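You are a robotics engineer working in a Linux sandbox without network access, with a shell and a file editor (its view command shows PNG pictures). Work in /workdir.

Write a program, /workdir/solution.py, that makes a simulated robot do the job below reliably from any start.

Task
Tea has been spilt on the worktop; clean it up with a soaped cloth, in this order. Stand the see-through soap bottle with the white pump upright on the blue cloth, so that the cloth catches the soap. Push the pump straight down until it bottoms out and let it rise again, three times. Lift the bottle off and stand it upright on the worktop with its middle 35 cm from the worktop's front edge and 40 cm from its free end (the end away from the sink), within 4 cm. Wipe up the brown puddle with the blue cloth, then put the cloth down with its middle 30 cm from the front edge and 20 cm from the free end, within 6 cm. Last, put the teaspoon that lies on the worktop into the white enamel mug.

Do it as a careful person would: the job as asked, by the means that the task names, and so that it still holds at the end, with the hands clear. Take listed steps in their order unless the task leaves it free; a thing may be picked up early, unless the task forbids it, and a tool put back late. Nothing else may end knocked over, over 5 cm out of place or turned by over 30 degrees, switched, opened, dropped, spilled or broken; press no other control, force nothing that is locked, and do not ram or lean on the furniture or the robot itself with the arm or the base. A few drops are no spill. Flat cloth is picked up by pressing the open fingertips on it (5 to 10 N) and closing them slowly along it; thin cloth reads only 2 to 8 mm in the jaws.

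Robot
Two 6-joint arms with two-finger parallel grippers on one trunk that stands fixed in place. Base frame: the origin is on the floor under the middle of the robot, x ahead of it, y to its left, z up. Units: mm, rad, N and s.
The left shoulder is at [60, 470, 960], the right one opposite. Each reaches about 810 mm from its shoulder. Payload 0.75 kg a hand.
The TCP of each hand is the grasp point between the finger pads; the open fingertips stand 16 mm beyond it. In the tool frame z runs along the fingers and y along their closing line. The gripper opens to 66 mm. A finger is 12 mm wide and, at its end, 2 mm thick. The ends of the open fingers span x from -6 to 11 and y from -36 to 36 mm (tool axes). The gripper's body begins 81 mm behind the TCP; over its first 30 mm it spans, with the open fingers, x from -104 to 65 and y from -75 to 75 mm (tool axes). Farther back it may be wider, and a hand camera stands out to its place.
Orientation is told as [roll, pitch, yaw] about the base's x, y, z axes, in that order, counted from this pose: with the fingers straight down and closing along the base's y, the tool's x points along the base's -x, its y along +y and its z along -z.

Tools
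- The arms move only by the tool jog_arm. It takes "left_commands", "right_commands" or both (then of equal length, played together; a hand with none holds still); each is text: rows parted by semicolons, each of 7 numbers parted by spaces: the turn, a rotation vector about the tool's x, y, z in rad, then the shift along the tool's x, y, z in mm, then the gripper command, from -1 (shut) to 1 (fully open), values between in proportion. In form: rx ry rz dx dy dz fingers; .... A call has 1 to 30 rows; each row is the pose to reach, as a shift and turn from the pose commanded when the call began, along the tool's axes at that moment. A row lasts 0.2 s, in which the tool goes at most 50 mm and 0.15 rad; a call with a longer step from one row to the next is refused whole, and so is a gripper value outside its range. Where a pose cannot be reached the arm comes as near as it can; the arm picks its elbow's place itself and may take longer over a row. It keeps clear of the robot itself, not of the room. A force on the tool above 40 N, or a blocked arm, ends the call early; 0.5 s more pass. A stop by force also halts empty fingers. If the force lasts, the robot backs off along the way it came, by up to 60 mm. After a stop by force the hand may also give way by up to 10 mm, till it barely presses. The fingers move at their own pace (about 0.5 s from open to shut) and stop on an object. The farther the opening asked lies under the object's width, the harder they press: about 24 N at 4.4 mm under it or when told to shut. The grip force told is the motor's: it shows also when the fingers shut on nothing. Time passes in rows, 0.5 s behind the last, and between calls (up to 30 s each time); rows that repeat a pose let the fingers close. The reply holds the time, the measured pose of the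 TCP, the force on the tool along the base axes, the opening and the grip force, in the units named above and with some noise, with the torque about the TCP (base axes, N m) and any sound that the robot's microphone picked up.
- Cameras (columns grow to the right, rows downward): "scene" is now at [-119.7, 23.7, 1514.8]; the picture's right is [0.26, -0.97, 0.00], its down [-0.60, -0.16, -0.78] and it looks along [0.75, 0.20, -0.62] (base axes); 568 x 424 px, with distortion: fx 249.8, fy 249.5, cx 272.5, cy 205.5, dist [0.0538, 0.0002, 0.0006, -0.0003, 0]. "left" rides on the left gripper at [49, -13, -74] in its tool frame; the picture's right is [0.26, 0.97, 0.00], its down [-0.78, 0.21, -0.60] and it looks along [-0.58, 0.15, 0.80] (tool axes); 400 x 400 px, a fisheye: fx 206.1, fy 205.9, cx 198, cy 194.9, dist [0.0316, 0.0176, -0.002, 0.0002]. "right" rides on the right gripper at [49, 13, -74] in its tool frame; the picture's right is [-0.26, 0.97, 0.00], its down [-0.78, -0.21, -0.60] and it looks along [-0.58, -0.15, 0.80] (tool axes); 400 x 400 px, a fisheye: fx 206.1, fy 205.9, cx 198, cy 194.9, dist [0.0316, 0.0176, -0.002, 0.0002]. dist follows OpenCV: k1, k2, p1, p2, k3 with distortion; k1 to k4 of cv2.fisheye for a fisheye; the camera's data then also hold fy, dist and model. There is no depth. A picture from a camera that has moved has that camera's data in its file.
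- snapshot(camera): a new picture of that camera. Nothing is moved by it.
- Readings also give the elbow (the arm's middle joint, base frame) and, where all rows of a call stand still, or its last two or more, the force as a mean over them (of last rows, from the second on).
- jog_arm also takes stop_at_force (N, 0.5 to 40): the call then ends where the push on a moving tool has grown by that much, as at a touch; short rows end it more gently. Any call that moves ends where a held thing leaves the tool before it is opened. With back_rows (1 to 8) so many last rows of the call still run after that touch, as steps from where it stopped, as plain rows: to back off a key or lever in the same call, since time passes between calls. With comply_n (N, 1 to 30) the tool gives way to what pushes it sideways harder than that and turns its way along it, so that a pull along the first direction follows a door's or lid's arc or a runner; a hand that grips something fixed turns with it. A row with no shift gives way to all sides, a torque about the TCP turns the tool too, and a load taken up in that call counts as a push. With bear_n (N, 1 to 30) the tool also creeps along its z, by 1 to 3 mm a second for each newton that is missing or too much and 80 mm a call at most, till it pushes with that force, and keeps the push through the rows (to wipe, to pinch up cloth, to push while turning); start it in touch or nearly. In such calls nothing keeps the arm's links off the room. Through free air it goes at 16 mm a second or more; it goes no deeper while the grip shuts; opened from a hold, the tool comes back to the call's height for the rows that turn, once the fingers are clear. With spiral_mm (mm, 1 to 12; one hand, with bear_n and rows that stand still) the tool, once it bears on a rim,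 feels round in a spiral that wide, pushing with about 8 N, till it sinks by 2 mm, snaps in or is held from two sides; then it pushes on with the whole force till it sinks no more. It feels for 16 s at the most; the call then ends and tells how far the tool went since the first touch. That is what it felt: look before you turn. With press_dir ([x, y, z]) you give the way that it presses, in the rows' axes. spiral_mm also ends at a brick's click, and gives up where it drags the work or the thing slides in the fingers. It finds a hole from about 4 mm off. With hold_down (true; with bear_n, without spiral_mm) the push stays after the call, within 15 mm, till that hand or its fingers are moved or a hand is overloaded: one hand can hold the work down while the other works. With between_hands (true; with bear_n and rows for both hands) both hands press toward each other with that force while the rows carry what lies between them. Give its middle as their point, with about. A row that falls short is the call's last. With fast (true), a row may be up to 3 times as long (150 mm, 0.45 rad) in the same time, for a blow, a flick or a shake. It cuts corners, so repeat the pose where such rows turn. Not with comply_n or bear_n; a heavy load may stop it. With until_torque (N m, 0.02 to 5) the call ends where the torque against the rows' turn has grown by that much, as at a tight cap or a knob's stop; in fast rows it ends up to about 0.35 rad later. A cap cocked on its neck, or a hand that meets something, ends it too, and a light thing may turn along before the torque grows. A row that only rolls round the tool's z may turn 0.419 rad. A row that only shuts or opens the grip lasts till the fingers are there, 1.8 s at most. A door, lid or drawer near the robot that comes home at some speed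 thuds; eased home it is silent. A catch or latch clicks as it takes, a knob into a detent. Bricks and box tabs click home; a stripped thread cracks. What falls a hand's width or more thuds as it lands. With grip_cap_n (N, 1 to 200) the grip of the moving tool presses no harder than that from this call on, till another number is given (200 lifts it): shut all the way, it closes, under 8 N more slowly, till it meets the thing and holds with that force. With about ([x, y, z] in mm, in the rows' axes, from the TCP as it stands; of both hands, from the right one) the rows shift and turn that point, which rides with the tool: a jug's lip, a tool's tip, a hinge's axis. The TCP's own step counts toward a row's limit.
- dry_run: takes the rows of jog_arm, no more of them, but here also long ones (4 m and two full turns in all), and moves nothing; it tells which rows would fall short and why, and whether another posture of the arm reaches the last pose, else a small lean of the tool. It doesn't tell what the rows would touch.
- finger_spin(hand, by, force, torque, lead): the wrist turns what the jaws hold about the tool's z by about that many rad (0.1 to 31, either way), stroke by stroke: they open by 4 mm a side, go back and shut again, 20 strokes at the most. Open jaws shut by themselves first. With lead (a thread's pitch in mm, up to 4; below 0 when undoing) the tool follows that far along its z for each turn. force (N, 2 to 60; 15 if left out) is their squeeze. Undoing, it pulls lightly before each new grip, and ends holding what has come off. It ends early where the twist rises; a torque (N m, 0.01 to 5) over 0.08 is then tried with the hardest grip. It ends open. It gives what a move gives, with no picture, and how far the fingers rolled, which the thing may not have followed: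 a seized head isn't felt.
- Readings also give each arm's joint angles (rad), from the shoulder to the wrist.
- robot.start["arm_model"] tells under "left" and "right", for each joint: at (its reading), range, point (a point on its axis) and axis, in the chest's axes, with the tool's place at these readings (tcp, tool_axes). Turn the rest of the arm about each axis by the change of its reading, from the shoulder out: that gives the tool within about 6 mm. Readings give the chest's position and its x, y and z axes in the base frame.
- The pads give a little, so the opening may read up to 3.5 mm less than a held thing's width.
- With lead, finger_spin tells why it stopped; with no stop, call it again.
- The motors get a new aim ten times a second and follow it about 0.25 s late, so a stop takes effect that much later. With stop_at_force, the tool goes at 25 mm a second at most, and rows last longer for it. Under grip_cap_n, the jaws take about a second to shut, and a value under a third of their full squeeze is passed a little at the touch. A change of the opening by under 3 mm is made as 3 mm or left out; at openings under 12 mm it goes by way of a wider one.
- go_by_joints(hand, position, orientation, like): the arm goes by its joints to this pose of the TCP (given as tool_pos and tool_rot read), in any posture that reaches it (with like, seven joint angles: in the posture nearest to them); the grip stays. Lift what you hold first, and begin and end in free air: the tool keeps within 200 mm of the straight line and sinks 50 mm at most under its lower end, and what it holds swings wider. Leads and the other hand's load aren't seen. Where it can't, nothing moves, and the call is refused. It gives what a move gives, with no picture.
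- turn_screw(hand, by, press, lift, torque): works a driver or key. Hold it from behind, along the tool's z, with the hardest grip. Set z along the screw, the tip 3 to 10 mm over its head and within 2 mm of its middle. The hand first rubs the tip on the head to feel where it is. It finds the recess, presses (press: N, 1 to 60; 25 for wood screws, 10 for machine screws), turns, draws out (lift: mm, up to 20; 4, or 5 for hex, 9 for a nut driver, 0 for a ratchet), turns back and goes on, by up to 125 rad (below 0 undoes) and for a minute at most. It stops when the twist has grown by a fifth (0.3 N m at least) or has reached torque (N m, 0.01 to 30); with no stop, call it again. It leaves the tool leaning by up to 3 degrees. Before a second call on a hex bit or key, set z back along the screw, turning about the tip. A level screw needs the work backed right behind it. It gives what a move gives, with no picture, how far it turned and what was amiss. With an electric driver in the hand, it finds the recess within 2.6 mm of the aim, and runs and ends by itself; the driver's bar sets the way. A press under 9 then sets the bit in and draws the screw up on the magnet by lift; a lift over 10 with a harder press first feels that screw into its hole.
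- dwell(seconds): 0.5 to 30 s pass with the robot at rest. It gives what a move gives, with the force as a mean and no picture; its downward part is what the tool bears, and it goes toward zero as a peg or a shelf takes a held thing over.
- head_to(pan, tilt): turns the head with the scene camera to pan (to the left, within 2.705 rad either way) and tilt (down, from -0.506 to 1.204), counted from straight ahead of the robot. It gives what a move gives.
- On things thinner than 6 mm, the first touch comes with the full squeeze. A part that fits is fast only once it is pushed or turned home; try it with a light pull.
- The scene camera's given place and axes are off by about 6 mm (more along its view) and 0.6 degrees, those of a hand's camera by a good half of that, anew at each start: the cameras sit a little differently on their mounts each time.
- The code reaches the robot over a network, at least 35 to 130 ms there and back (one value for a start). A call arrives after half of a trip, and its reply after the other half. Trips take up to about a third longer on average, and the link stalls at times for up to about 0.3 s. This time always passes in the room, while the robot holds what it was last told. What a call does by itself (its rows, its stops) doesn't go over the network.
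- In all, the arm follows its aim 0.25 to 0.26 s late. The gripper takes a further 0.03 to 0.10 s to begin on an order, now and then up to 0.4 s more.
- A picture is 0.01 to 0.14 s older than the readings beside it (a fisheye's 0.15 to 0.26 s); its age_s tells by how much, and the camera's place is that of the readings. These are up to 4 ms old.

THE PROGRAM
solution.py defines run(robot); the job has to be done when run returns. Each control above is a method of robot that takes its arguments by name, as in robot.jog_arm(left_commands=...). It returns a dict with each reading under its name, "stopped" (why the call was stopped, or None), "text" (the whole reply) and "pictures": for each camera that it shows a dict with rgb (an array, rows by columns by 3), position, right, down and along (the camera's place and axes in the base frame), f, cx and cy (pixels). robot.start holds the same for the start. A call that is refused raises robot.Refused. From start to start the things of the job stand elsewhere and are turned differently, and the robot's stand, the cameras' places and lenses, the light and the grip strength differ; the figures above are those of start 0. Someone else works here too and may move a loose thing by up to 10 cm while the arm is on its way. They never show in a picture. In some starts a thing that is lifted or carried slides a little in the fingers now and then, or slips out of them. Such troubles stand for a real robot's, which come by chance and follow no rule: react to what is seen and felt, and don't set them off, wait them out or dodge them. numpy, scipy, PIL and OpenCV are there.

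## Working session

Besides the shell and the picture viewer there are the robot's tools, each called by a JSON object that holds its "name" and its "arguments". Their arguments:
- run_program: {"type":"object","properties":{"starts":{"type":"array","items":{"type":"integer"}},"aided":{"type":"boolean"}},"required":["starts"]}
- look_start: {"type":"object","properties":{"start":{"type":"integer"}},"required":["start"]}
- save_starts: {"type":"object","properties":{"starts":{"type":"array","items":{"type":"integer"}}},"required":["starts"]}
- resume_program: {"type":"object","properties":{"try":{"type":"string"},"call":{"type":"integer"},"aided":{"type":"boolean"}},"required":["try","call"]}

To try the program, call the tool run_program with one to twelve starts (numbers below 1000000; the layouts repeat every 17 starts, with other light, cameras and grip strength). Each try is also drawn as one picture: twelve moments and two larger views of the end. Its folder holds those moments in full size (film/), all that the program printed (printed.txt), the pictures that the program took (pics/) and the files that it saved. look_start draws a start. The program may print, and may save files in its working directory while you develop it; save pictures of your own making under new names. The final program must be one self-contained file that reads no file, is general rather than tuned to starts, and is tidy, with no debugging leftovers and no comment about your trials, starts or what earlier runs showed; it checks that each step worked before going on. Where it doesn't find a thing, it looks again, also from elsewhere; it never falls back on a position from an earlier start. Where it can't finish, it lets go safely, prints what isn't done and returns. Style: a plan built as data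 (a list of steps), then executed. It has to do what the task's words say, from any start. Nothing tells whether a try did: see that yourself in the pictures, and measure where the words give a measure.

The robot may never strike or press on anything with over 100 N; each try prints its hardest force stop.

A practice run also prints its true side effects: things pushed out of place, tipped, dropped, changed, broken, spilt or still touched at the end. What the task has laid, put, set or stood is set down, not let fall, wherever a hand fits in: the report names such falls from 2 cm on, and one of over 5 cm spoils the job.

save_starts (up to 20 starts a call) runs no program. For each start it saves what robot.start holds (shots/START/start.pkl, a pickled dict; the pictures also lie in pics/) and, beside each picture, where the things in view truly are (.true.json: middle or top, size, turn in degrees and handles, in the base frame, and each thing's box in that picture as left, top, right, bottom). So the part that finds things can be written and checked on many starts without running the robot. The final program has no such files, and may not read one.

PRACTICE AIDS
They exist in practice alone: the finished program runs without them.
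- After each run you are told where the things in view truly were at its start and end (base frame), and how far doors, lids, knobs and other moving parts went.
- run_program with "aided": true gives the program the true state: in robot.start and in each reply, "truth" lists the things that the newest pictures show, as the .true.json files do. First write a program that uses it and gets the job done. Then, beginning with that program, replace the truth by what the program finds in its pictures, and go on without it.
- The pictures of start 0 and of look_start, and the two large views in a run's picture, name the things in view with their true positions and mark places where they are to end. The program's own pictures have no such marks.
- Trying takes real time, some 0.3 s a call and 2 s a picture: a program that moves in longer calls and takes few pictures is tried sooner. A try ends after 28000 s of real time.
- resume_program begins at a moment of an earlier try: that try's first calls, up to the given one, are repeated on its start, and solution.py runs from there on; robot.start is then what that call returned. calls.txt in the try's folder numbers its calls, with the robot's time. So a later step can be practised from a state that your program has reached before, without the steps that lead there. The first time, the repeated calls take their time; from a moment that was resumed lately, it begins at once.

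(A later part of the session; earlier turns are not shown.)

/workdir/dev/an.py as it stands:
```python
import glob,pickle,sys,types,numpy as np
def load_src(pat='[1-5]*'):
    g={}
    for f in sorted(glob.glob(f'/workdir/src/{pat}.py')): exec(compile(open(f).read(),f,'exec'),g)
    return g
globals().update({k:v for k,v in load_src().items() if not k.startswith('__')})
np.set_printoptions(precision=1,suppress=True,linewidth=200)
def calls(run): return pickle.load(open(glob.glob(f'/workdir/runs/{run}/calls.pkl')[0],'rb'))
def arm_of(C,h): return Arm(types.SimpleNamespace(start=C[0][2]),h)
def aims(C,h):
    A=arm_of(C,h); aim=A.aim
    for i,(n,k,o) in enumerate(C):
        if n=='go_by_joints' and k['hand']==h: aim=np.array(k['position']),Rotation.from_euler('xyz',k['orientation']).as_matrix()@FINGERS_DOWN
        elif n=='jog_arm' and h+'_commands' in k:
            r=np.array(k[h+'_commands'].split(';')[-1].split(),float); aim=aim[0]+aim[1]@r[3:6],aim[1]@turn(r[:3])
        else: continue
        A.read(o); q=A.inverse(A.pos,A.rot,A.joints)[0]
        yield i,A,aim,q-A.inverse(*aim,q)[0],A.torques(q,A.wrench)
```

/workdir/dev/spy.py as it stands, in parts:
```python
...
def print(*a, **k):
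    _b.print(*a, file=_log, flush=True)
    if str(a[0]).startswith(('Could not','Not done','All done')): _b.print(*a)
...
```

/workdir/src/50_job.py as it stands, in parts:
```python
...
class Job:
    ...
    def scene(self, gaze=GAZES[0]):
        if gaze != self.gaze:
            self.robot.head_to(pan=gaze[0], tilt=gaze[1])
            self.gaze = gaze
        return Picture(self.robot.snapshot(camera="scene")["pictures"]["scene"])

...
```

{"name": "run_program", "arguments": {"starts": [235,236,237,238,239,240,241,242,243,244,245,246]}}

```text
start 235: the program ran to its end; ended at 304 s after 166 calls; force stops 0; side effects: none; picture: runs/033_start235/film.png
truly, at the start (base frame, mm): soap pump bottle middle [500.0, 70.0, 991.0], turned 90.0 degrees; microfibre cloth middle [496.0, 291.0, 913.0], its own corners [[639.0, 165.0, 913.0], [625.0, 424.0, 913.0], [362.0, 413.0, 913.0], [377.0, 154.0, 914.0]], 100% lying open; soap pump middle [491.0, 70.0, 1104.0], slid to -0.0 (shut 0.0, open 13.0); left sink unit worktop top [638.0, 143.0, 910.0], turned -90.0 degrees; teaspoon middle [396.0, -146.0, 917.0], turned 136.0 degrees; enamel mug middle [600.0, -119.0, 950.0], turned -98.0 degrees
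truly, at the end (base frame, mm): soap pump bottle middle [664.0, 116.0, 991.0], turned 139.0 degrees; microfibre cloth middle [623.0, 320.0, 922.0], its own corners [[592.0, 176.0, 914.0], [641.0, 421.0, 913.0], [533.0, 411.0, 913.0], [534.0, 253.0, 914.0]], 44% lying open; soap pump middle [658.0, 109.0, 1104.0], slid to -0.0 (shut 0.0, open 13.0); left sink unit worktop top [638.0, 143.0, 910.0], turned -90.0 degrees; teaspoon middle [620.0, -100.0, 968.0], turned -130.0 degrees; enamel mug middle [601.0, -120.0, 950.0], turned -97.0 degrees
truly, parts that move: soap pump slides from 0 (shut) to 13 (open) mm: -0 at the start, -0 to 13 on the way, -0 at the end; glass cleaner trigger turns from 0 (shut) to 20 (open) degrees: -0 at the start, -0 to -0 on the way, -0 at the end; sink unit cupboard door turns from 0 (shut) to 94 (open) degrees: 0 at the start, 0 to 0 on the way, 0 at the end
All done.

start 236: the program ran to its end; ended at 324 s after 171 calls; force stops 0; side effects: none; picture: runs/033_start236/film.png
truly, at the start (base frame, mm): soap pump bottle middle [450.0, -30.0, 991.0], turned 90.0 degrees; microfibre cloth middle [446.0, 191.0, 913.0], its own corners [[589.0, 65.0, 913.0], [575.0, 324.0, 913.0], [312.0, 313.0, 913.0], [327.0, 54.0, 914.0]], 100% lying open; soap pump middle [441.0, -30.0, 1104.0], slid to -0.0 (shut 0.0, open 13.0); left sink unit worktop top [588.0, 43.0, 910.0], turned -90.0 degrees; teaspoon middle [387.0, -112.0, 917.0], turned -11.0 degrees; enamel mug middle [552.0, -223.0, 950.0], turned -162.0 degrees
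truly, at the end (base frame, mm): soap pump bottle middle [620.0, 17.0, 991.0], turned 120.0 degrees; microfibre cloth middle [585.0, 217.0, 924.0], its own corners [[585.0, 83.0, 913.0], [614.0, 281.0, 912.0], [543.0, 363.0, 920.0], [519.0, 113.0, 916.0]], 40% lying open; soap pump middle [612.0, 13.0, 1104.0], slid to -0.0 (shut 0.0, open 13.0); left sink unit worktop top [588.0, 43.0, 910.0], turned -90.0 degrees; teaspoon middle [587.0, -214.0, 969.0], turned -135.0 degrees; enamel mug middle [552.0, -223.0, 950.0], turned -162.0 degrees
truly, parts that move: soap pump slides from 0 (shut) to 13 (open) mm: -0 at the start, -0 to 13 on the way, -0 at the end; glass cleaner trigger turns from 0 (shut) to 20 (open) degrees: -0 at the start, -0 to -0 on the way, -0 at the end; sink unit cupboard door turns from 0 (shut) to 94 (open) degrees: 0 at the start, 0 to 0 on the way, 0 at the end; tap spout turns from 0 (shut) to 60 (open) degrees: 0 at the start, 0 to 0 on the way, 0 at the end
Could not put the spoon into the mug: the spoon is not in view
All done.

start 237: the program ran to its end; ended at 292 s after 160 calls; force stops 0; side effects: none; picture: runs/033_start237/film.png
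truly, at the start (base frame, mm): soap pump bottle middle [450.0, 70.0, 991.0], turned 90.0 degrees; microfibre cloth middle [446.0, 291.0, 913.0], its own corners [[589.0, 165.0, 913.0], [575.0, 424.0, 913.0], [312.0, 413.0, 913.0], [327.0, 154.0, 914.0]], 100% lying open; soap pump middle [441.0, 70.0, 1104.0], slid to -0.0 (shut 0.0, open 13.0); left sink unit worktop top [588.0, 143.0, 910.0], turned -90.0 degrees; teaspoon middle [384.0, -62.0, 917.0], turned -67.0 degrees; enamel mug middle [532.0, -75.0, 950.0], turned -60.0 degrees; soap pump collar middle [450.0, 70.0, 997.0], turned 90.0 degrees
truly, at the end (base frame, mm): soap pump bottle middle [620.0, 117.0, 991.0], turned 129.0 degrees; microfibre cloth middle [574.0, 305.0, 923.0], its own corners [[574.0, 164.0, 913.0], [620.0, 341.0, 912.0], [506.0, 427.0, 913.0], [478.0, 242.0, 916.0]], 43% lying open; soap pump middle [613.0, 111.0, 1104.0], slid to -0.0 (shut 0.0, open 13.0); left sink unit worktop top [588.0, 143.0, 910.0], turned -90.0 degrees; teaspoon middle [533.0, -38.0, 972.0], turned -119.0 degrees; enamel mug middle [532.0, -75.0, 950.0], turned -60.0 degrees
truly, parts that move: soap pump slides from 0 (shut) to 13 (open) mm: -0 at the start, -0 to 13 on the way, -0 at the end; glass cleaner trigger turns from 0 (shut) to 20 (open) degrees: -0 at the start, -0 to -0 on the way, -0 at the end; sink unit cupboard door turns from 0 (shut) to 94 (open) degrees: 0 at the start, 0 to 0 on the way, 0 at the end
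All done.

start 238: the program ran to its end; ended at 306 s after 163 calls; force stops 0; side effects: none; picture: runs/033_start238/film.png
truly, at the start (base frame, mm): soap pump bottle middle [450.0, 20.0, 991.0], turned 90.0 degrees; microfibre cloth middle [446.0, 241.0, 913.0], its own corners [[589.0, 115.0, 913.0], [575.0, 374.0, 913.0], [312.0, 363.0, 913.0], [327.0, 104.0, 914.0]], 100% lying open; soap pump middle [441.0, 20.0, 1104.0], slid to -0.0 (shut 0.0, open 13.0); left sink unit worktop top [588.0, 93.0, 910.0], turned -90.0 degrees; teaspoon middle [398.0, -171.0, 917.0], turned 123.0 degrees; enamel mug middle [631.0, -70.0, 950.0], turned 7.0 degrees
truly, at the end (base frame, mm): soap pump bottle middle [627.0, 66.0, 991.0], turned 125.0 degrees; microfibre cloth middle [576.0, 253.0, 923.0], its own corners [[597.0, 131.0, 913.0], [605.0, 310.0, 912.0], [491.0, 356.0, 913.0], [491.0, 194.0, 914.0]], 41% lying open; soap pump middle [620.0, 61.0, 1104.0], slid to -0.0 (shut 0.0, open 13.0); left sink unit worktop top [588.0, 93.0, 910.0], turned -90.0 degrees; teaspoon middle [629.0, -55.0, 969.0], turned -123.0 degrees; enamel mug middle [631.0, -70.0, 950.0], turned 7.0 degrees
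truly, parts that move: soap pump slides from 0 (shut) to 13 (open) mm: -0 at the start, -0 to 13 on the way, -0 at the end; glass cleaner trigger turns from 0 (shut) to 20 (open) degrees: -0 at the start, -0 to -0 on the way, -0 at the end; sink unit cupboard door turns from 0 (shut) to 94 (open) degrees: 0 at the start, 0 to 0 on the way, 0 at the end
All done.

start 239: the program ran to its end; ended at 341 s after 174 calls; force stops 0; side effects: none; picture: runs/033_start239/film.png
truly, at the start (base frame, mm): soap pump bottle middle [450.0, 20.0, 991.0], turned 90.0 degrees; microfibre cloth middle [446.0, 241.0, 913.0], its own corners [[589.0, 115.0, 913.0], [575.0, 374.0, 913.0], [312.0, 363.0, 913.0], [327.0, 104.0, 914.0]], 100% lying open; soap pump middle [441.0, 20.0, 1104.0], slid to -0.0 (shut 0.0, open 13.0); left sink unit worktop top [588.0, 93.0, 910.0], turned -90.0 degrees; teaspoon middle [450.0, -59.0, 917.0], turned 176.0 degrees; enamel mug middle [549.0, -190.0, 950.0], turned 130.0 degrees
truly, at the end (base frame, mm): soap pump bottle middle [618.0, 65.0, 991.0], turned 128.0 degrees; microfibre cloth middle [579.0, 257.0, 923.0], its own corners [[596.0, 125.0, 913.0], [600.0, 336.0, 913.0], [490.0, 364.0, 913.0], [495.0, 178.0, 914.0]], 43% lying open; soap pump middle [610.0, 60.0, 1104.0], slid to -0.0 (shut 0.0, open 13.0); left sink unit worktop top [588.0, 93.0, 910.0], turned -90.0 degrees; teaspoon middle [577.0, -192.0, 969.0], turned -168.0 degrees; enamel mug middle [550.0, -190.0, 950.0], turned 130.0 degrees
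truly, parts that move: soap pump slides from 0 (shut) to 13 (open) mm: -0 at the start, -0 to 13 on the way, -0 at the end; glass cleaner trigger turns from 0 (shut) to 20 (open) degrees: -0 at the start, -0 to -0 on the way, -0 at the end; sink unit cupboard door turns from 0 (shut) to 94 (open) degrees: 0 at the start, 0 to 0 on the way, 0 at the end; tap spout turns from 0 (shut) to 60 (open) degrees: 0 at the start, 0 to 0 on the way, 0 at the end
Could not put the spoon into the mug: the spoon is not in view
All done.

start 240: the program ran to its end; ended at 300 s after 163 calls; force stops 0; side effects: none; picture: runs/033_start240/film.png
truly, at the start (base frame, mm): soap pump bottle middle [450.0, 20.0, 991.0], turned 90.0 degrees; microfibre cloth middle [446.0, 241.0, 913.0], its own corners [[589.0, 115.0, 913.0], [575.0, 374.0, 913.0], [312.0, 363.0, 913.0], [327.0, 104.0, 914.0]], 100% lying open; soap pump middle [441.0, 20.0, 1104.0], slid to -0.0 (shut 0.0, open 13.0); left sink unit worktop top [588.0, 93.0, 910.0], turned -90.0 degrees; teaspoon middle [347.0, -149.0, 917.0], turned 4.0 degrees; enamel mug middle [549.0, -175.0, 950.0], turned -106.0 degrees
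truly, at the end (base frame, mm): soap pump bottle middle [625.0, 66.0, 991.0], turned 126.0 degrees; microfibre cloth middle [572.0, 251.0, 922.0], its own corners [[581.0, 98.0, 913.0], [605.0, 321.0, 912.0], [468.0, 340.0, 913.0], [502.0, 171.0, 914.0]], 43% lying open; soap pump middle [618.0, 61.0, 1104.0], slid to -0.0 (shut 0.0, open 13.0); left sink unit worktop top [588.0, 93.0, 910.0], turned -90.0 degrees; teaspoon middle [562.0, -148.0, 966.0], turned -134.0 degrees; enamel mug middle [549.0, -175.0, 950.0], turned -106.0 degrees
truly, parts that move: soap pump slides from 0 (shut) to 13 (open) mm: -0 at the start, -0 to 13 on the way, -0 at the end; glass cleaner trigger turns from 0 (shut) to 20 (open) degrees: -0 at the start, -0 to -0 on the way, -0 at the end; sink unit cupboard door turns from 0 (shut) to 94 (open) degrees: 0 at the start, 0 to 0 on the way, 0 at the end
All done.

start 241: the program ran to its end; ended at 300 s after 161 calls; force stops 0; side effects: none; picture: runs/033_start241/film.png
truly, at the start (base frame, mm): soap pump bottle middle [450.0, 120.0, 991.0], turned 90.0 degrees; microfibre cloth middle [446.0, 341.0, 913.0], its own corners [[589.0, 215.0, 913.0], [575.0, 474.0, 913.0], [312.0, 463.0, 913.0], [327.0, 204.0, 914.0]], 100% lying open; soap pump middle [441.0, 120.0, 1104.0], slid to -0.0 (shut 0.0, open 13.0); left sink unit worktop top [588.0, 193.0, 910.0], turned -90.0 degrees; teaspoon middle [387.0, -5.0, 917.0], turned -18.0 degrees; enamel mug middle [560.0, -33.0, 950.0], turned 133.0 degrees; soap pump collar middle [450.0, 120.0, 997.0], turned 90.0 degrees; tap spout middle [750.0, -480.0, 1182.0], turned to 0.0 degrees (shut 0.0, open 60.0)
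truly, at the end (base frame, mm): soap pump bottle middle [630.0, 166.0, 991.0], turned 144.0 degrees; microfibre cloth middle [586.0, 371.0, 924.0], its own corners [[518.0, 292.0, 917.0], [600.0, 461.0, 913.0], [480.0, 426.0, 913.0], [499.0, 315.0, 915.0]], 40% lying open; soap pump middle [625.0, 159.0, 1104.0], slid to -0.0 (shut 0.0, open 13.0); left sink unit worktop top [588.0, 193.0, 910.0], turned -90.0 degrees; teaspoon middle [582.0, -28.0, 969.0], turned -112.0 degrees; enamel mug middle [560.0, -33.0, 950.0], turned 133.0 degrees; tap spout middle [750.0, -480.0, 1182.0], turned to 0.0 degrees (shut 0.0, open 60.0)
truly, parts that move: soap pump slides from 0 (shut) to 13 (open) mm: -0 at the start, -0 to 13 on the way, -0 at the end; tap spout turns from 0 (shut) to 60 (open) degrees: 0 at the start, 0 to 0 on the way, 0 at the end; glass cleaner trigger turns from 0 (shut) to 20 (open) degrees: -0 at the start, -0 to -0 on the way, -0 at the end; sink unit cupboard door turns from 0 (shut) to 94 (open) degrees: 0 at the start, 0 to 0 on the way, 0 at the end
All done.

start 242: the program ran to its end; ended at 379 s after 198 calls; force stops 0; side effects: none; picture: runs/033_start242/film.png
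truly, at the start (base frame, mm): soap pump bottle middle [450.0, 20.0, 991.0], turned 90.0 degrees; microfibre cloth middle [446.0, 241.0, 913.0], its own corners [[589.0, 115.0, 913.0], [575.0, 374.0, 913.0], [312.0, 363.0, 913.0], [327.0, 104.0, 914.0]], 100% lying open; soap pump middle [441.0, 20.0, 1104.0], slid to -0.0 (shut 0.0, open 13.0); left sink unit worktop top [588.0, 93.0, 910.0], turned -90.0 degrees; teaspoon middle [357.0, -6.0, 917.0], turned -78.0 degrees; enamel mug middle [532.0, -116.0, 950.0], turned 108.0 degrees
truly, at the end (base frame, mm): soap pump bottle middle [618.0, 60.0, 991.0], turned 128.0 degrees; microfibre cloth middle [562.0, 259.0, 924.0], its own corners [[629.0, 170.0, 916.0], [638.0, 321.0, 913.0], [450.0, 334.0, 913.0], [500.0, 165.0, 919.0]], 40% lying open; soap pump middle [610.0, 54.0, 1104.0], slid to -0.0 (shut 0.0, open 13.0); left sink unit worktop top [588.0, 93.0, 910.0], turned -90.0 degrees; teaspoon middle [549.0, -112.0, 970.0], turned -133.0 degrees; enamel mug middle [533.0, -116.0, 950.0], turned 108.0 degrees
truly, parts that move: soap pump slides from 0 (shut) to 13 (open) mm: -0 at the start, -0 to 13 on the way, -0 at the end; glass cleaner trigger turns from 0 (shut) to 20 (open) degrees: -0 at the start, -0 to -0 on the way, -0 at the end; sink unit cupboard door turns from 0 (shut) to 94 (open) degrees: 0 at the start, 0 to 0 on the way, 0 at the end
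Could not put the spoon into the mug: the spoon is not in view
All done.

start 243: the program ran to its end; ended at 374 s after 196 calls; force stops 0; side effects: none; picture: runs/033_start243/film.png
truly, at the start (base frame, mm): soap pump bottle middle [450.0, 20.0, 991.0], turned 90.0 degrees; microfibre cloth middle [446.0, 241.0, 913.0], its own corners [[589.0, 115.0, 913.0], [575.0, 374.0, 913.0], [312.0, 363.0, 913.0], [327.0, 104.0, 914.0]], 100% lying open; soap pump middle [441.0, 20.0, 1104.0], slid to -0.0 (shut 0.0, open 13.0); left sink unit worktop top [588.0, 93.0, 910.0], turned -90.0 degrees; teaspoon middle [320.0, -161.0, 917.0], turned 59.0 degrees; enamel mug middle [559.0, -152.0, 950.0], turned 162.0 degrees
truly, at the end (base frame, mm): soap pump bottle middle [625.0, 74.0, 991.0], turned 133.0 degrees; microfibre cloth middle [578.0, 263.0, 922.0], its own corners [[568.0, 109.0, 919.0], [604.0, 336.0, 912.0], [478.0, 355.0, 913.0], [498.0, 190.0, 914.0]], 46% lying open; soap pump middle [618.0, 68.0, 1104.0], slid to -0.0 (shut 0.0, open 13.0); left sink unit worktop top [588.0, 93.0, 910.0], turned -90.0 degrees; teaspoon middle [594.0, -149.0, 969.0], turned -134.0 degrees; enamel mug middle [559.0, -152.0, 950.0], turned 162.0 degrees
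truly, parts that move: soap pump slides from 0 (shut) to 13 (open) mm: -0 at the start, -0 to 13 on the way, -0 at the end; glass cleaner trigger turns from 0 (shut) to 20 (open) degrees: -0 at the start, -0 to -0 on the way, -0 at the end; sink unit cupboard door turns from 0 (shut) to 94 (open) degrees: 0 at the start, 0 to 0 on the way, 0 at the end
All done.

start 244: the program ran to its end; ended at 300 s after 163 calls; force stops 0; side effects: none; picture: runs/033_start244/film.png
truly, at the start (base frame, mm): soap pump bottle middle [450.0, 20.0, 991.0], turned 90.0 degrees; microfibre cloth middle [446.0, 241.0, 913.0], its own corners [[589.0, 115.0, 913.0], [575.0, 374.0, 913.0], [312.0, 363.0, 913.0], [327.0, 104.0, 914.0]], 100% lying open; soap pump middle [441.0, 20.0, 1104.0], slid to -0.0 (shut 0.0, open 13.0); left sink unit worktop top [588.0, 93.0, 910.0], turned -90.0 degrees; teaspoon middle [355.0, -175.0, 917.0], turned 94.0 degrees; enamel mug middle [549.0, -107.0, 950.0], turned -164.0 degrees
truly, at the end (base frame, mm): soap pump bottle middle [627.0, 67.0, 991.0], turned 119.0 degrees; microfibre cloth middle [580.0, 257.0, 922.0], its own corners [[539.0, 111.0, 913.0], [600.0, 321.0, 912.0], [511.0, 374.0, 913.0], [480.0, 211.0, 915.0]], 46% lying open; soap pump middle [619.0, 63.0, 1104.0], slid to -0.0 (shut 0.0, open 13.0); left sink unit worktop top [588.0, 93.0, 910.0], turned -90.0 degrees; teaspoon middle [571.0, -82.0, 970.0], turned -122.0 degrees; enamel mug middle [549.0, -107.0, 950.0], turned -164.0 degrees
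truly, parts that move: soap pump slides from 0 (shut) to 13 (open) mm: -0 at the start, -0 to 13 on the way, -0 at the end; glass cleaner trigger turns from 0 (shut) to 20 (open) degrees: -0 at the start, -0 to -0 on the way, -0 at the end; sink unit cupboard door turns from 0 (shut) to 94 (open) degrees: 0 at the start, 0 to 0 on the way, 0 at the end
All done.

start 245: the program ran to its end; ended at 347 s after 187 calls; force stops 0; side effects: none; picture: runs/033_start245/film.png
truly, at the start (base frame, mm): soap pump bottle middle [450.0, 70.0, 991.0], turned 90.0 degrees; microfibre cloth middle [446.0, 291.0, 913.0], its own corners [[589.0, 165.0, 913.0], [575.0, 424.0, 913.0], [312.0, 413.0, 913.0], [327.0, 154.0, 914.0]], 100% lying open; soap pump middle [441.0, 70.0, 1104.0], slid to -0.0 (shut 0.0, open 13.0); left sink unit worktop top [588.0, 143.0, 910.0], turned -90.0 degrees; teaspoon middle [392.0, -94.0, 917.0], turned -102.0 degrees; enamel mug middle [543.0, -72.0, 950.0], turned 39.0 degrees; soap pump collar middle [450.0, 70.0, 997.0], turned 90.0 degrees
truly, at the end (base frame, mm): soap pump bottle middle [621.0, 115.0, 991.0], turned 128.0 degrees; microfibre cloth middle [580.0, 306.0, 922.0], its own corners [[547.0, 166.0, 913.0], [605.0, 359.0, 912.0], [493.0, 408.0, 913.0], [489.0, 247.0, 914.0]], 44% lying open; soap pump middle [613.0, 110.0, 1104.0], slid to -0.0 (shut 0.0, open 13.0); left sink unit worktop top [588.0, 143.0, 910.0], turned -90.0 degrees; teaspoon middle [539.0, -63.0, 969.0], turned -124.0 degrees; enamel mug middle [543.0, -72.0, 950.0], turned 39.0 degrees
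truly, parts that move: soap pump slides from 0 (shut) to 13 (open) mm: -0 at the start, -0 to 13 on the way, -0 at the end; glass cleaner trigger turns from 0 (shut) to 20 (open) degrees: -0 at the start, -0 to -0 on the way, -0 at the end; sink unit cupboard door turns from 0 (shut) to 94 (open) degrees: 0 at the start, 0 to 0 on the way, 0 at the end
All done.

start 246: the program ran to its end; ended at 314 s after 160 calls; force stops 0; side effects: none; picture: runs/033_start246/film.png
truly, at the start (base frame, mm): soap pump bottle middle [450.0, -30.0, 991.0], turned 90.0 degrees; microfibre cloth middle [446.0, 191.0, 913.0], its own corners [[589.0, 65.0, 913.0], [575.0, 324.0, 913.0], [312.0, 313.0, 913.0], [327.0, 54.0, 914.0]], 100% lying open; soap pump middle [441.0, -30.0, 1104.0], slid to -0.0 (shut 0.0, open 13.0); left sink unit worktop top [588.0, 43.0, 910.0], turned -90.0 degrees; teaspoon middle [397.0, -262.0, 917.0], turned 77.0 degrees; enamel mug middle [595.0, -111.0, 950.0], turned 162.0 degrees
truly, at the end (base frame, mm): soap pump bottle middle [638.0, 15.0, 991.0], turned 123.0 degrees; microfibre cloth middle [593.0, 202.0, 923.0], its own corners [[637.0, 84.0, 913.0], [629.0, 248.0, 913.0], [569.0, 356.0, 913.0], [499.0, 108.0, 914.0]], 42% lying open; soap pump middle [630.0, 10.0, 1104.0], slid to -0.0 (shut 0.0, open 13.0); left sink unit worktop top [588.0, 43.0, 910.0], turned -90.0 degrees; teaspoon middle [617.0, -105.0, 966.0], turned -151.0 degrees; enamel mug middle [594.0, -111.0, 950.0], turned 163.0 degrees
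truly, parts that move: soap pump slides from 0 (shut) to 13 (open) mm: -0 at the start, -0 to 13 on the way, -0 at the end; glass cleaner trigger turns from 0 (shut) to 20 (open) degrees: -0 at the start, -0 to -0 on the way, -0 at the end; sink unit cupboard door turns from 0 (shut) to 94 (open) degrees: 0 at the start, 0 to 0 on the way, 0 at the end
All done.
```

```bash
cd /workdir/dev; cat ends.py; cat wiped.py; python - <<'E'
import numpy as np
# start: worktop top, bottle end, cloth end, spoon, mug
R={235:((638,143),(664,116),(623,320),(620,-100),(601,-120)),236:((588,43),(620,17),(585,217),(587,-214),(552,-223)),237:((588,143),(620,117),(574,305),(533,-38),(532,-75)),
238:((588,93),(627,66),(576,253),(629,-55),(631,-70)),239:((588,93),(618,65),(579,257),(577,-192),(550,-190)),240:((588,93),(625,66),(572,251),(562,-148),(549,-175)),
241:((588,193),(630,166),(586,371),(582,-28),(560,-33)),242:((588,93),(618,60),(562,259),(549,-112),(533,-116)),243:((588,93),(625,74),(578,263),(594,-149),(559,-152)),
244:((588,93),(627,67),(580,257),(571,-82),(549,-107)),245:((588,143),(621,115),(580,306),(539,-63),(543,-72)),246:((588,43),(638,15),(593,202),(617,-105),(594,-111))}
for s,(w,b,c,sp,m) in R.items():
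    d=np.array(w)-(588,93)
    print(s,round(np.linalg.norm(np.array(b)-d-(630,70))),round(np.linalg.norm(np.array(c)-d-(580,270))),round(np.linalg.norm(np.array(sp)-m)))
E
python ends.py ../runs/033_start* >/dev/null 2>&1 || python ends.py $(cd ../runs; ls -d 033_*)
```

```text
import sys,glob,cv2,numpy as np
ims=[]
for r in sys.argv[1:]:
    fs=sorted(glob.glob(f'/workdir/runs/{r}/pics/*scene.png'))
    im=cv2.imread(fs[-1])[70:290,110:400]
    im=cv2.resize(im,None,fx=1.5,fy=1.5,interpolation=cv2.INTER_CUBIC)
    im=np.clip(im*(150/np.percentile(im,90)),0,255).astype(np.uint8)
    cv2.putText(im,r,(4,16),0,.55,(0,255,255),1,cv2.LINE_AA); ims.append(im)
while len(ims)%3: ims.append(ims[0]*0)
cv2.imwrite('/workdir/dev/ends.png',np.vstack([np.hstack(ims[i:i+3]) for i in range(0,len(ims),3)]))
import sys,glob,cv2,numpy as np,os
ims=[]
def crop(f,t):
    im=cv2.imread(f)[90:250,130:310]
    im=cv2.resize(im,None,fx=1.2,fy=1.2,interpolation=cv2.INTER_CUBIC)
    im=np.clip(im*(150/np.percentile(im,90)),0,255).astype(np.uint8)
    cv2.putText(im,t,(4,14),0,.45,(0,255,255),1,cv2.LINE_AA); return im
for r in sys.argv[1:]:
    fs=sorted(glob.glob(f'/workdir/runs/{r}/pics/*.png'))
    k=max(i for i,f in enumerate(fs) if f.endswith('left.png') and i>3)
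    a=[f for f in fs[:k] if f.endswith('scene.png')][-1]; b=[f for f in fs[k:] if f.endswith('scene.png')][0]
    ims.append(np.hstack([crop(a,r[4:]+' before'),crop(b,'after')]))
while len(ims)%3: ims.append(ims[0]*0)
cv2.imwrite('/workdir/dev/ends.png',np.vstack([np.hstack(ims[i:i+3]) for i in range(0,len(ims),3)]))
235 16 7 28
236 10 6 36
237 10 16 37
238 5 17 15
239 13 13 27
240 6 21 30
241 4 6 23
242 16 21 16
243 6 7 35
244 4 13 33
245 10 14 10
246 9 22 24
```

```bash
cd /workdir/dev; python ends.py $(cd ../runs; ls -d 033_*); cp ends.png z.png; python wiped.py $(cd ../runs; ls -d 033_*); cp ends.png z2.png; cat t50.py | head -30
```

```text
from ov import *
for run in sys.argv[1:]:
    C=calls(run); s=''
    for i,(n,k,o) in enumerate(C):
        if k.get('bear_n',0)>=15:
            p=tr(C,i,'soap pump')['now']; F=np.linalg.norm(o.get('left_mean force',o['left_wrist_force']))
            s+=(' |' if k['bear_n']==15 else '')+f" {p:.1f}/{F:.0f}"+('!' if o['stopped'] else '')
    print(run[4:],s)
```

View /workdir/dev/z.png

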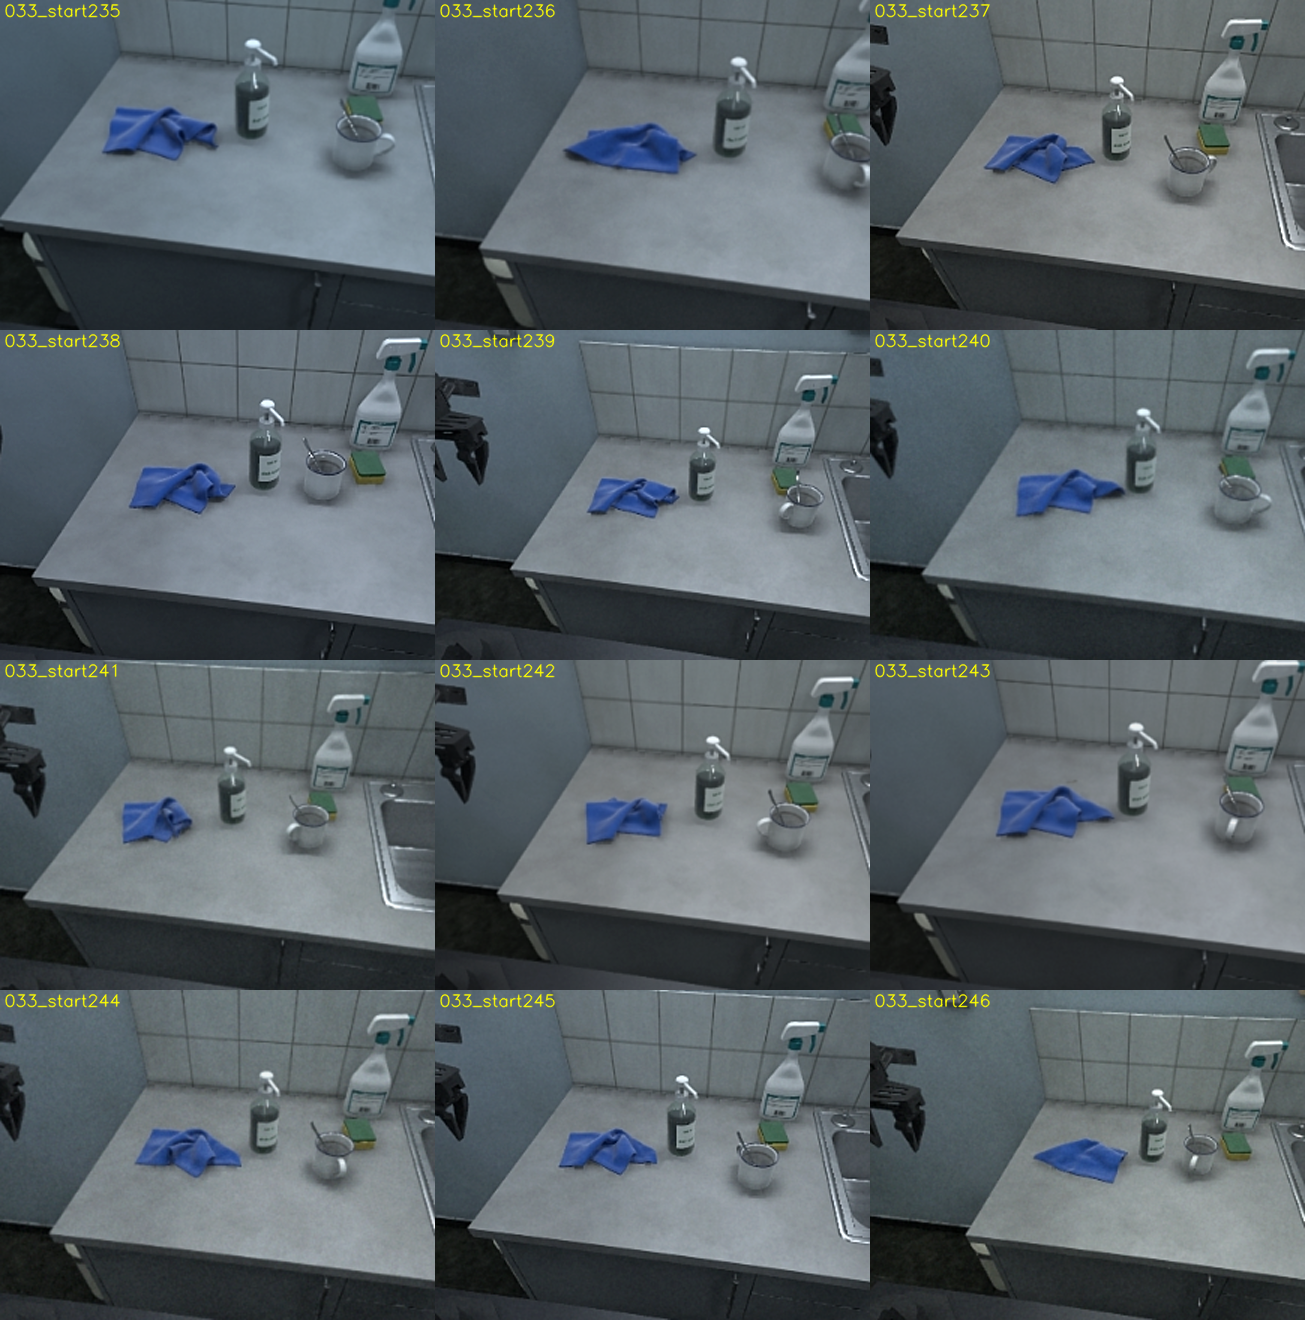

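View /workdir/dev/z2.png

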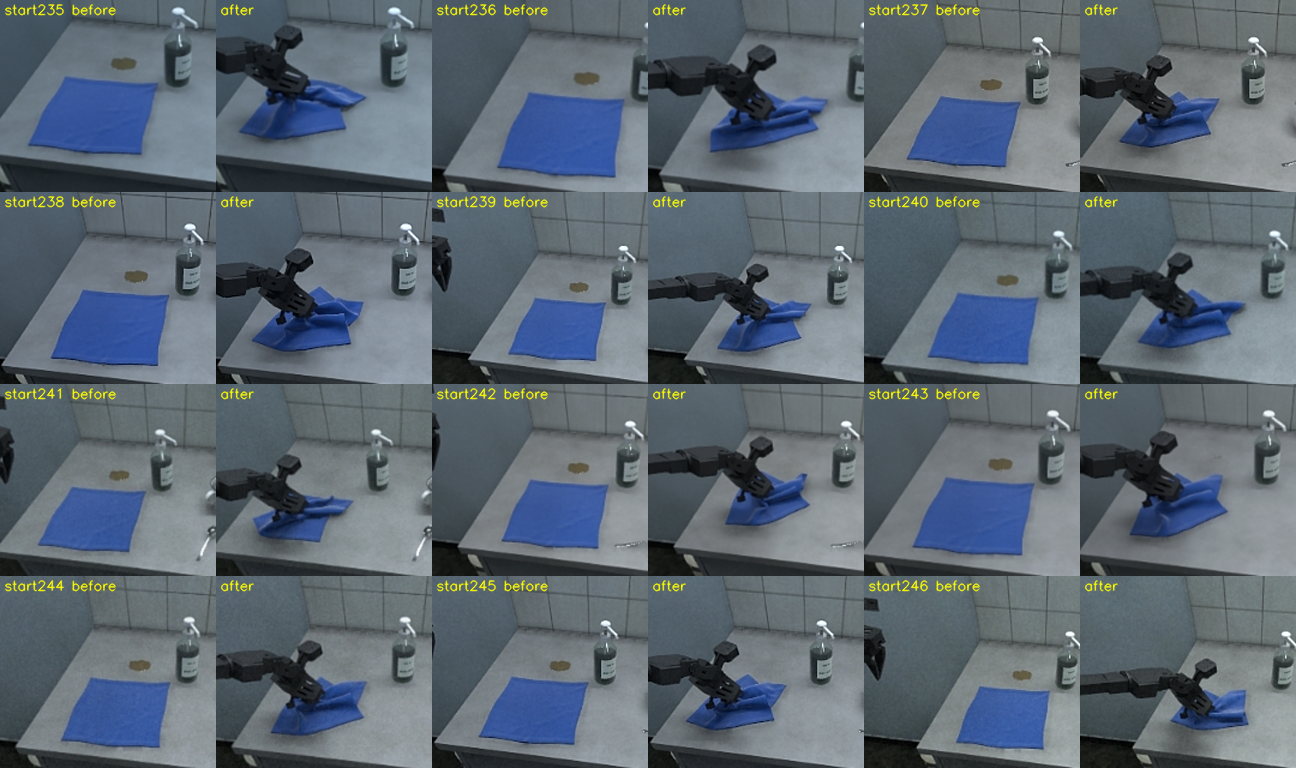

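```bash
cd /workdir/dev; python - <<'E'
import glob,cv2,numpy as np
fs=sorted(glob.glob('/workdir/runs/033_start243/pics/*scene.png'))
ims=[]
for f in (fs[0],fs[len(fs)//2],fs[-4],fs[-1]):
    im=cv2.imread(f)[110:210,190:300]; im=cv2.resize(im,None,fx=4,fy=4,interpolation=cv2.INTER_CUBIC)
    im=np.clip(im*(170/np.percentile(im,90)),0,255).astype(np.uint8); cv2.putText(im,f[-14:],(4,16),0,.55,(0,255,255),1); ims.append(im)
cv2.imwrite('z3.png',np.vstack([np.hstack(ims[:2]),np.hstack(ims[2:])]))
E
for s in 236 239 242 243; do echo $s; ls ../runs/033_start$s/pics/*.png | sed 's/.*\///; s/.png//' | tr '\n' ' '; echo; done; ls ../runs/033_start243/film
```

```text
236
000_left 000_right 000_scene 002_scene 003_scene 004_scene 005_scene 006_scene 007_scene 010_left 012_left 015_left 017_left 021_left 024_left 027_left 030_left 033_left 043_left 050_scene 051_scene 052_scene 053_scene 054_scene 056_left 059_left 068_left 077_left 088_scene 089_scene 092_left 094_left 096_left 099_left 102_left 105_left 107_left 110_left 112_left 123_left 130_scene 131_scene 132_scene 134_left 151_scene 157_scene 158_scene 159_scene 160_scene 162_right 164_right 168_scene 169_scene 170_scene 172_right 174_right 183_right 188_right 190_right 191_scene 198_right 202_scene 203_scene 
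239
000_left 000_right 000_scene 002_scene 003_scene 004_scene 005_scene 006_scene 007_scene 010_left 012_left 015_left 017_left 021_left 024_left 027_left 030_left 032_left 042_left 049_scene 050_scene 051_scene 052_scene 053_scene 055_left 058_left 068_left 077_left 089_scene 090_scene 093_left 095_left 097_left 100_left 103_left 106_left 108_left 111_left 113_left 125_left 131_scene 132_scene 133_scene 135_left 152_scene 158_scene 159_scene 160_scene 161_scene 165_right 167_right 172_scene 173_scene 174_scene 177_right 180_right 187_right 190_right 193_right 194_scene 201_right 206_scene 207_scene 
242
000_left 000_right 000_scene 002_scene 003_scene 004_scene 005_scene 006_scene 007_scene 010_left 012_left 015_left 017_left 021_left 024_left 027_left 030_left 032_left 044_left 051_scene 052_scene 053_scene 054_scene 055_scene 057_left 060_left 069_left 078_left 089_scene 090_scene 093_left 095_left 097_left 100_left 103_left 106_left 108_left 111_left 113_left 123_left 130_scene 131_scene 132_scene 134_left 151_scene 157_scene 158_scene 159_scene 160_scene 162_right 164_right 173_right 187_scene 188_scene 189_scene 191_right 193_right 197_scene 198_scene 199_scene 201_right 203_right 213_right 218_right 220_right 221_scene 228_right 232_scene 233_scene 
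243
000_left 000_right 000_scene 002_scene 003_scene 004_scene 005_scene 006_scene 007_scene 010_left 012_left 015_left 017_left 021_left 024_left 027_left 030_left 033_left 044_left 051_scene 052_scene 053_scene 054_scene 055_scene 057_left 060_left 069_left 078_left 089_scene 090_scene 093_left 095_left 097_left 100_left 103_left 106_left 108_left 111_left 113_left 116_left 126_left 129_left 135_scene 136_scene 138_left 140_left 143_left 145_left 148_left 151_left 153_left 164_left 170_scene 171_scene 172_scene 174_left 190_scene 196_scene 197_scene 198_scene 199_scene 201_right 203_right 211_right 215_right 217_right 218_scene 225_right 229_scene 230_scene 
00_0s.png
01_3s.png
02_51s.png
03_73s.png
04_99s.png
05_148s.png
06_201s.png
07_259s.png
08_304s.png
09_316s.png
10_373s.png
11_374s.png
```

View /workdir/dev/z3.png

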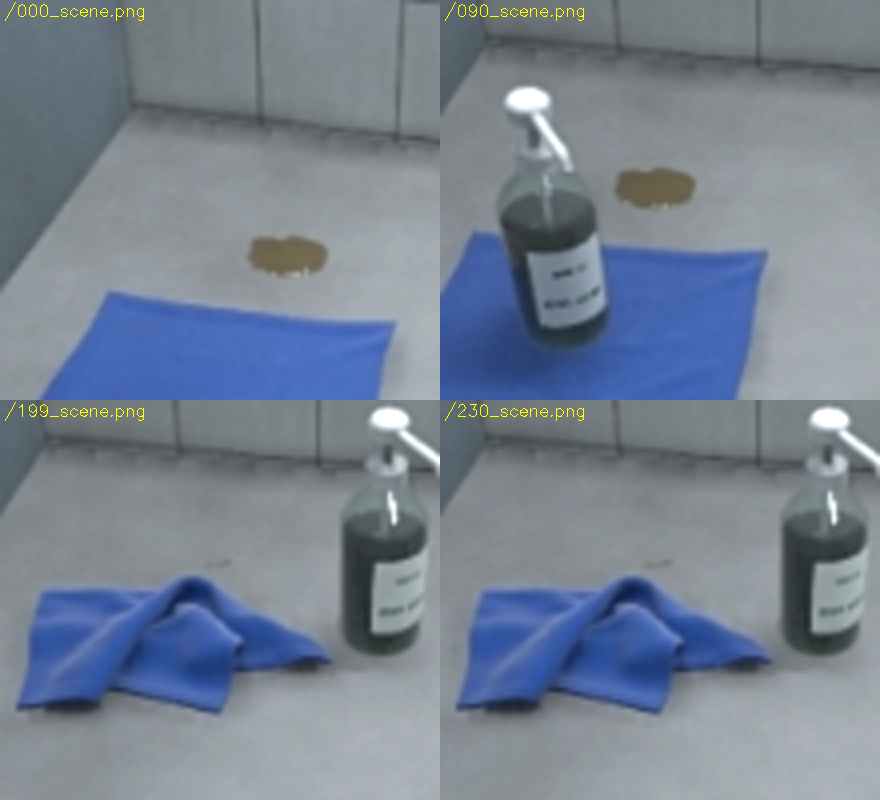

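```bash
cd /workdir/dev; cat ov.py | head -60; ls ../runs/033_start243/pics | head -8; head -c 600 ../runs/033_start243/pics/190_scene.json; echo; sed -n 1,5p ../runs/033_start243/calls.txt | cut -c1-200;  sed -n 138,165p ../runs/033_start243/calls.txt | cut -c1-200
```

```text
from an import *
from PIL import Image
def overlay(P,outline,pose,k=4,r=70,c=None,txt=''):
    pts=np.concatenate([p[0] for p in outline(pose_axes(pose).T@(P.eye-pose[:3]))]); uv=P.pixels(placed(pose,pts))
    im=cv2.resize(P.rgb,None,fx=k,fy=k,interpolation=cv2.INTER_CUBIC)
    for u in (uv+.5)*k-.5: cv2.circle(im,tuple(np.round(u*16).astype(int)),20,(255,0,0),-1,cv2.LINE_AA,4)
    c=P.pixels(pose[:3]) if c is None else c
    im=cv2.getRectSubPix(im,(2*r*k,2*r*k),tuple(map(float,c*k))); cv2.putText(im,txt,(3,14),0,.5,(255,255,0),1,cv2.LINE_AA); return im
def sheet(ims,cols,fn='/workdir/dev/z.png'):
    h=max(i.shape[0] for i in ims); w=max(i.shape[1] for i in ims)
    W=np.zeros((h*-(-len(ims)//cols),w*cols,3),np.uint8)
    for j,i in enumerate(ims): W[(j//cols)*h:(j//cols)*h+i.shape[0],(j%cols)*w:(j%cols)*w+i.shape[1]]=i
    Image.fromarray(W).save(fn)
def looks(run,hand):
    C=calls(run); A=arm_of(C,hand)
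    for i,(n,k,o) in enumerate(C):
        if hand+'_tool_pos' in o: A.read(o)
        if n=='snapshot' and k['camera']==hand:
            A.robot.snapshot=lambda camera:o
            yield i,A,A.look(),C
def tr(C,i,name):
    for n,k,o in C[:i+1][::-1]:
        for t in o.get('truth',[]):
            if t['name']==name: return t
000_left.json
000_left.png
000_right.json
000_right.png
000_scene.json
000_scene.png
002_scene.json
002_scene.png
{"position": [-123.2, 12.8, 1503.7], "right": [0.1503, -0.9886, 0.0], "down": [-0.7085, -0.1077, -0.6974], "along": [0.6895, 0.1048, -0.7167], "f": 267.4, "cx": 272.5, "cy": 205.5, "fy": 267.0, "dist": [0.0538, 0.0002, 0.0006, -0.0003, 0], "model": "radial", "age_s": 0.044}
1 1.1 s head_to
2 1.3 s snapshot
3 1.8 s snapshot
4 2.0 s snapshot
5 2.1 s snapshot
138 257.8 s jog_arm
139 258.6 s jog_arm
140 258.7 s snapshot
141 259.1 s snapshot
142 259.3 s snapshot
143 262.4 s jog_arm
144 262.5 s snapshot
145 264.5 s jog_arm
146 267.6 s jog_arm
147 274.6 s jog_arm
148 276.1 s jog_arm
149 277.8 s jog_arm
150 280.8 s jog_arm
151 282.2 s jog_arm
152 284.1 s jog_arm
153 288.9 s jog_arm
154 293.8 s jog_arm
155 298.6 s jog_arm
156 300.5 s jog_arm
157 303.7 s jog_arm
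158 303.9 s snapshot
159 307.0 s jog_arm
160 308.4 s jog_arm
161 310.5 s jog_arm
162 312.5 s jog_arm
163 315.6 s jog_arm
164 315.7 s snapshot
165 315.9 s snapshot
```

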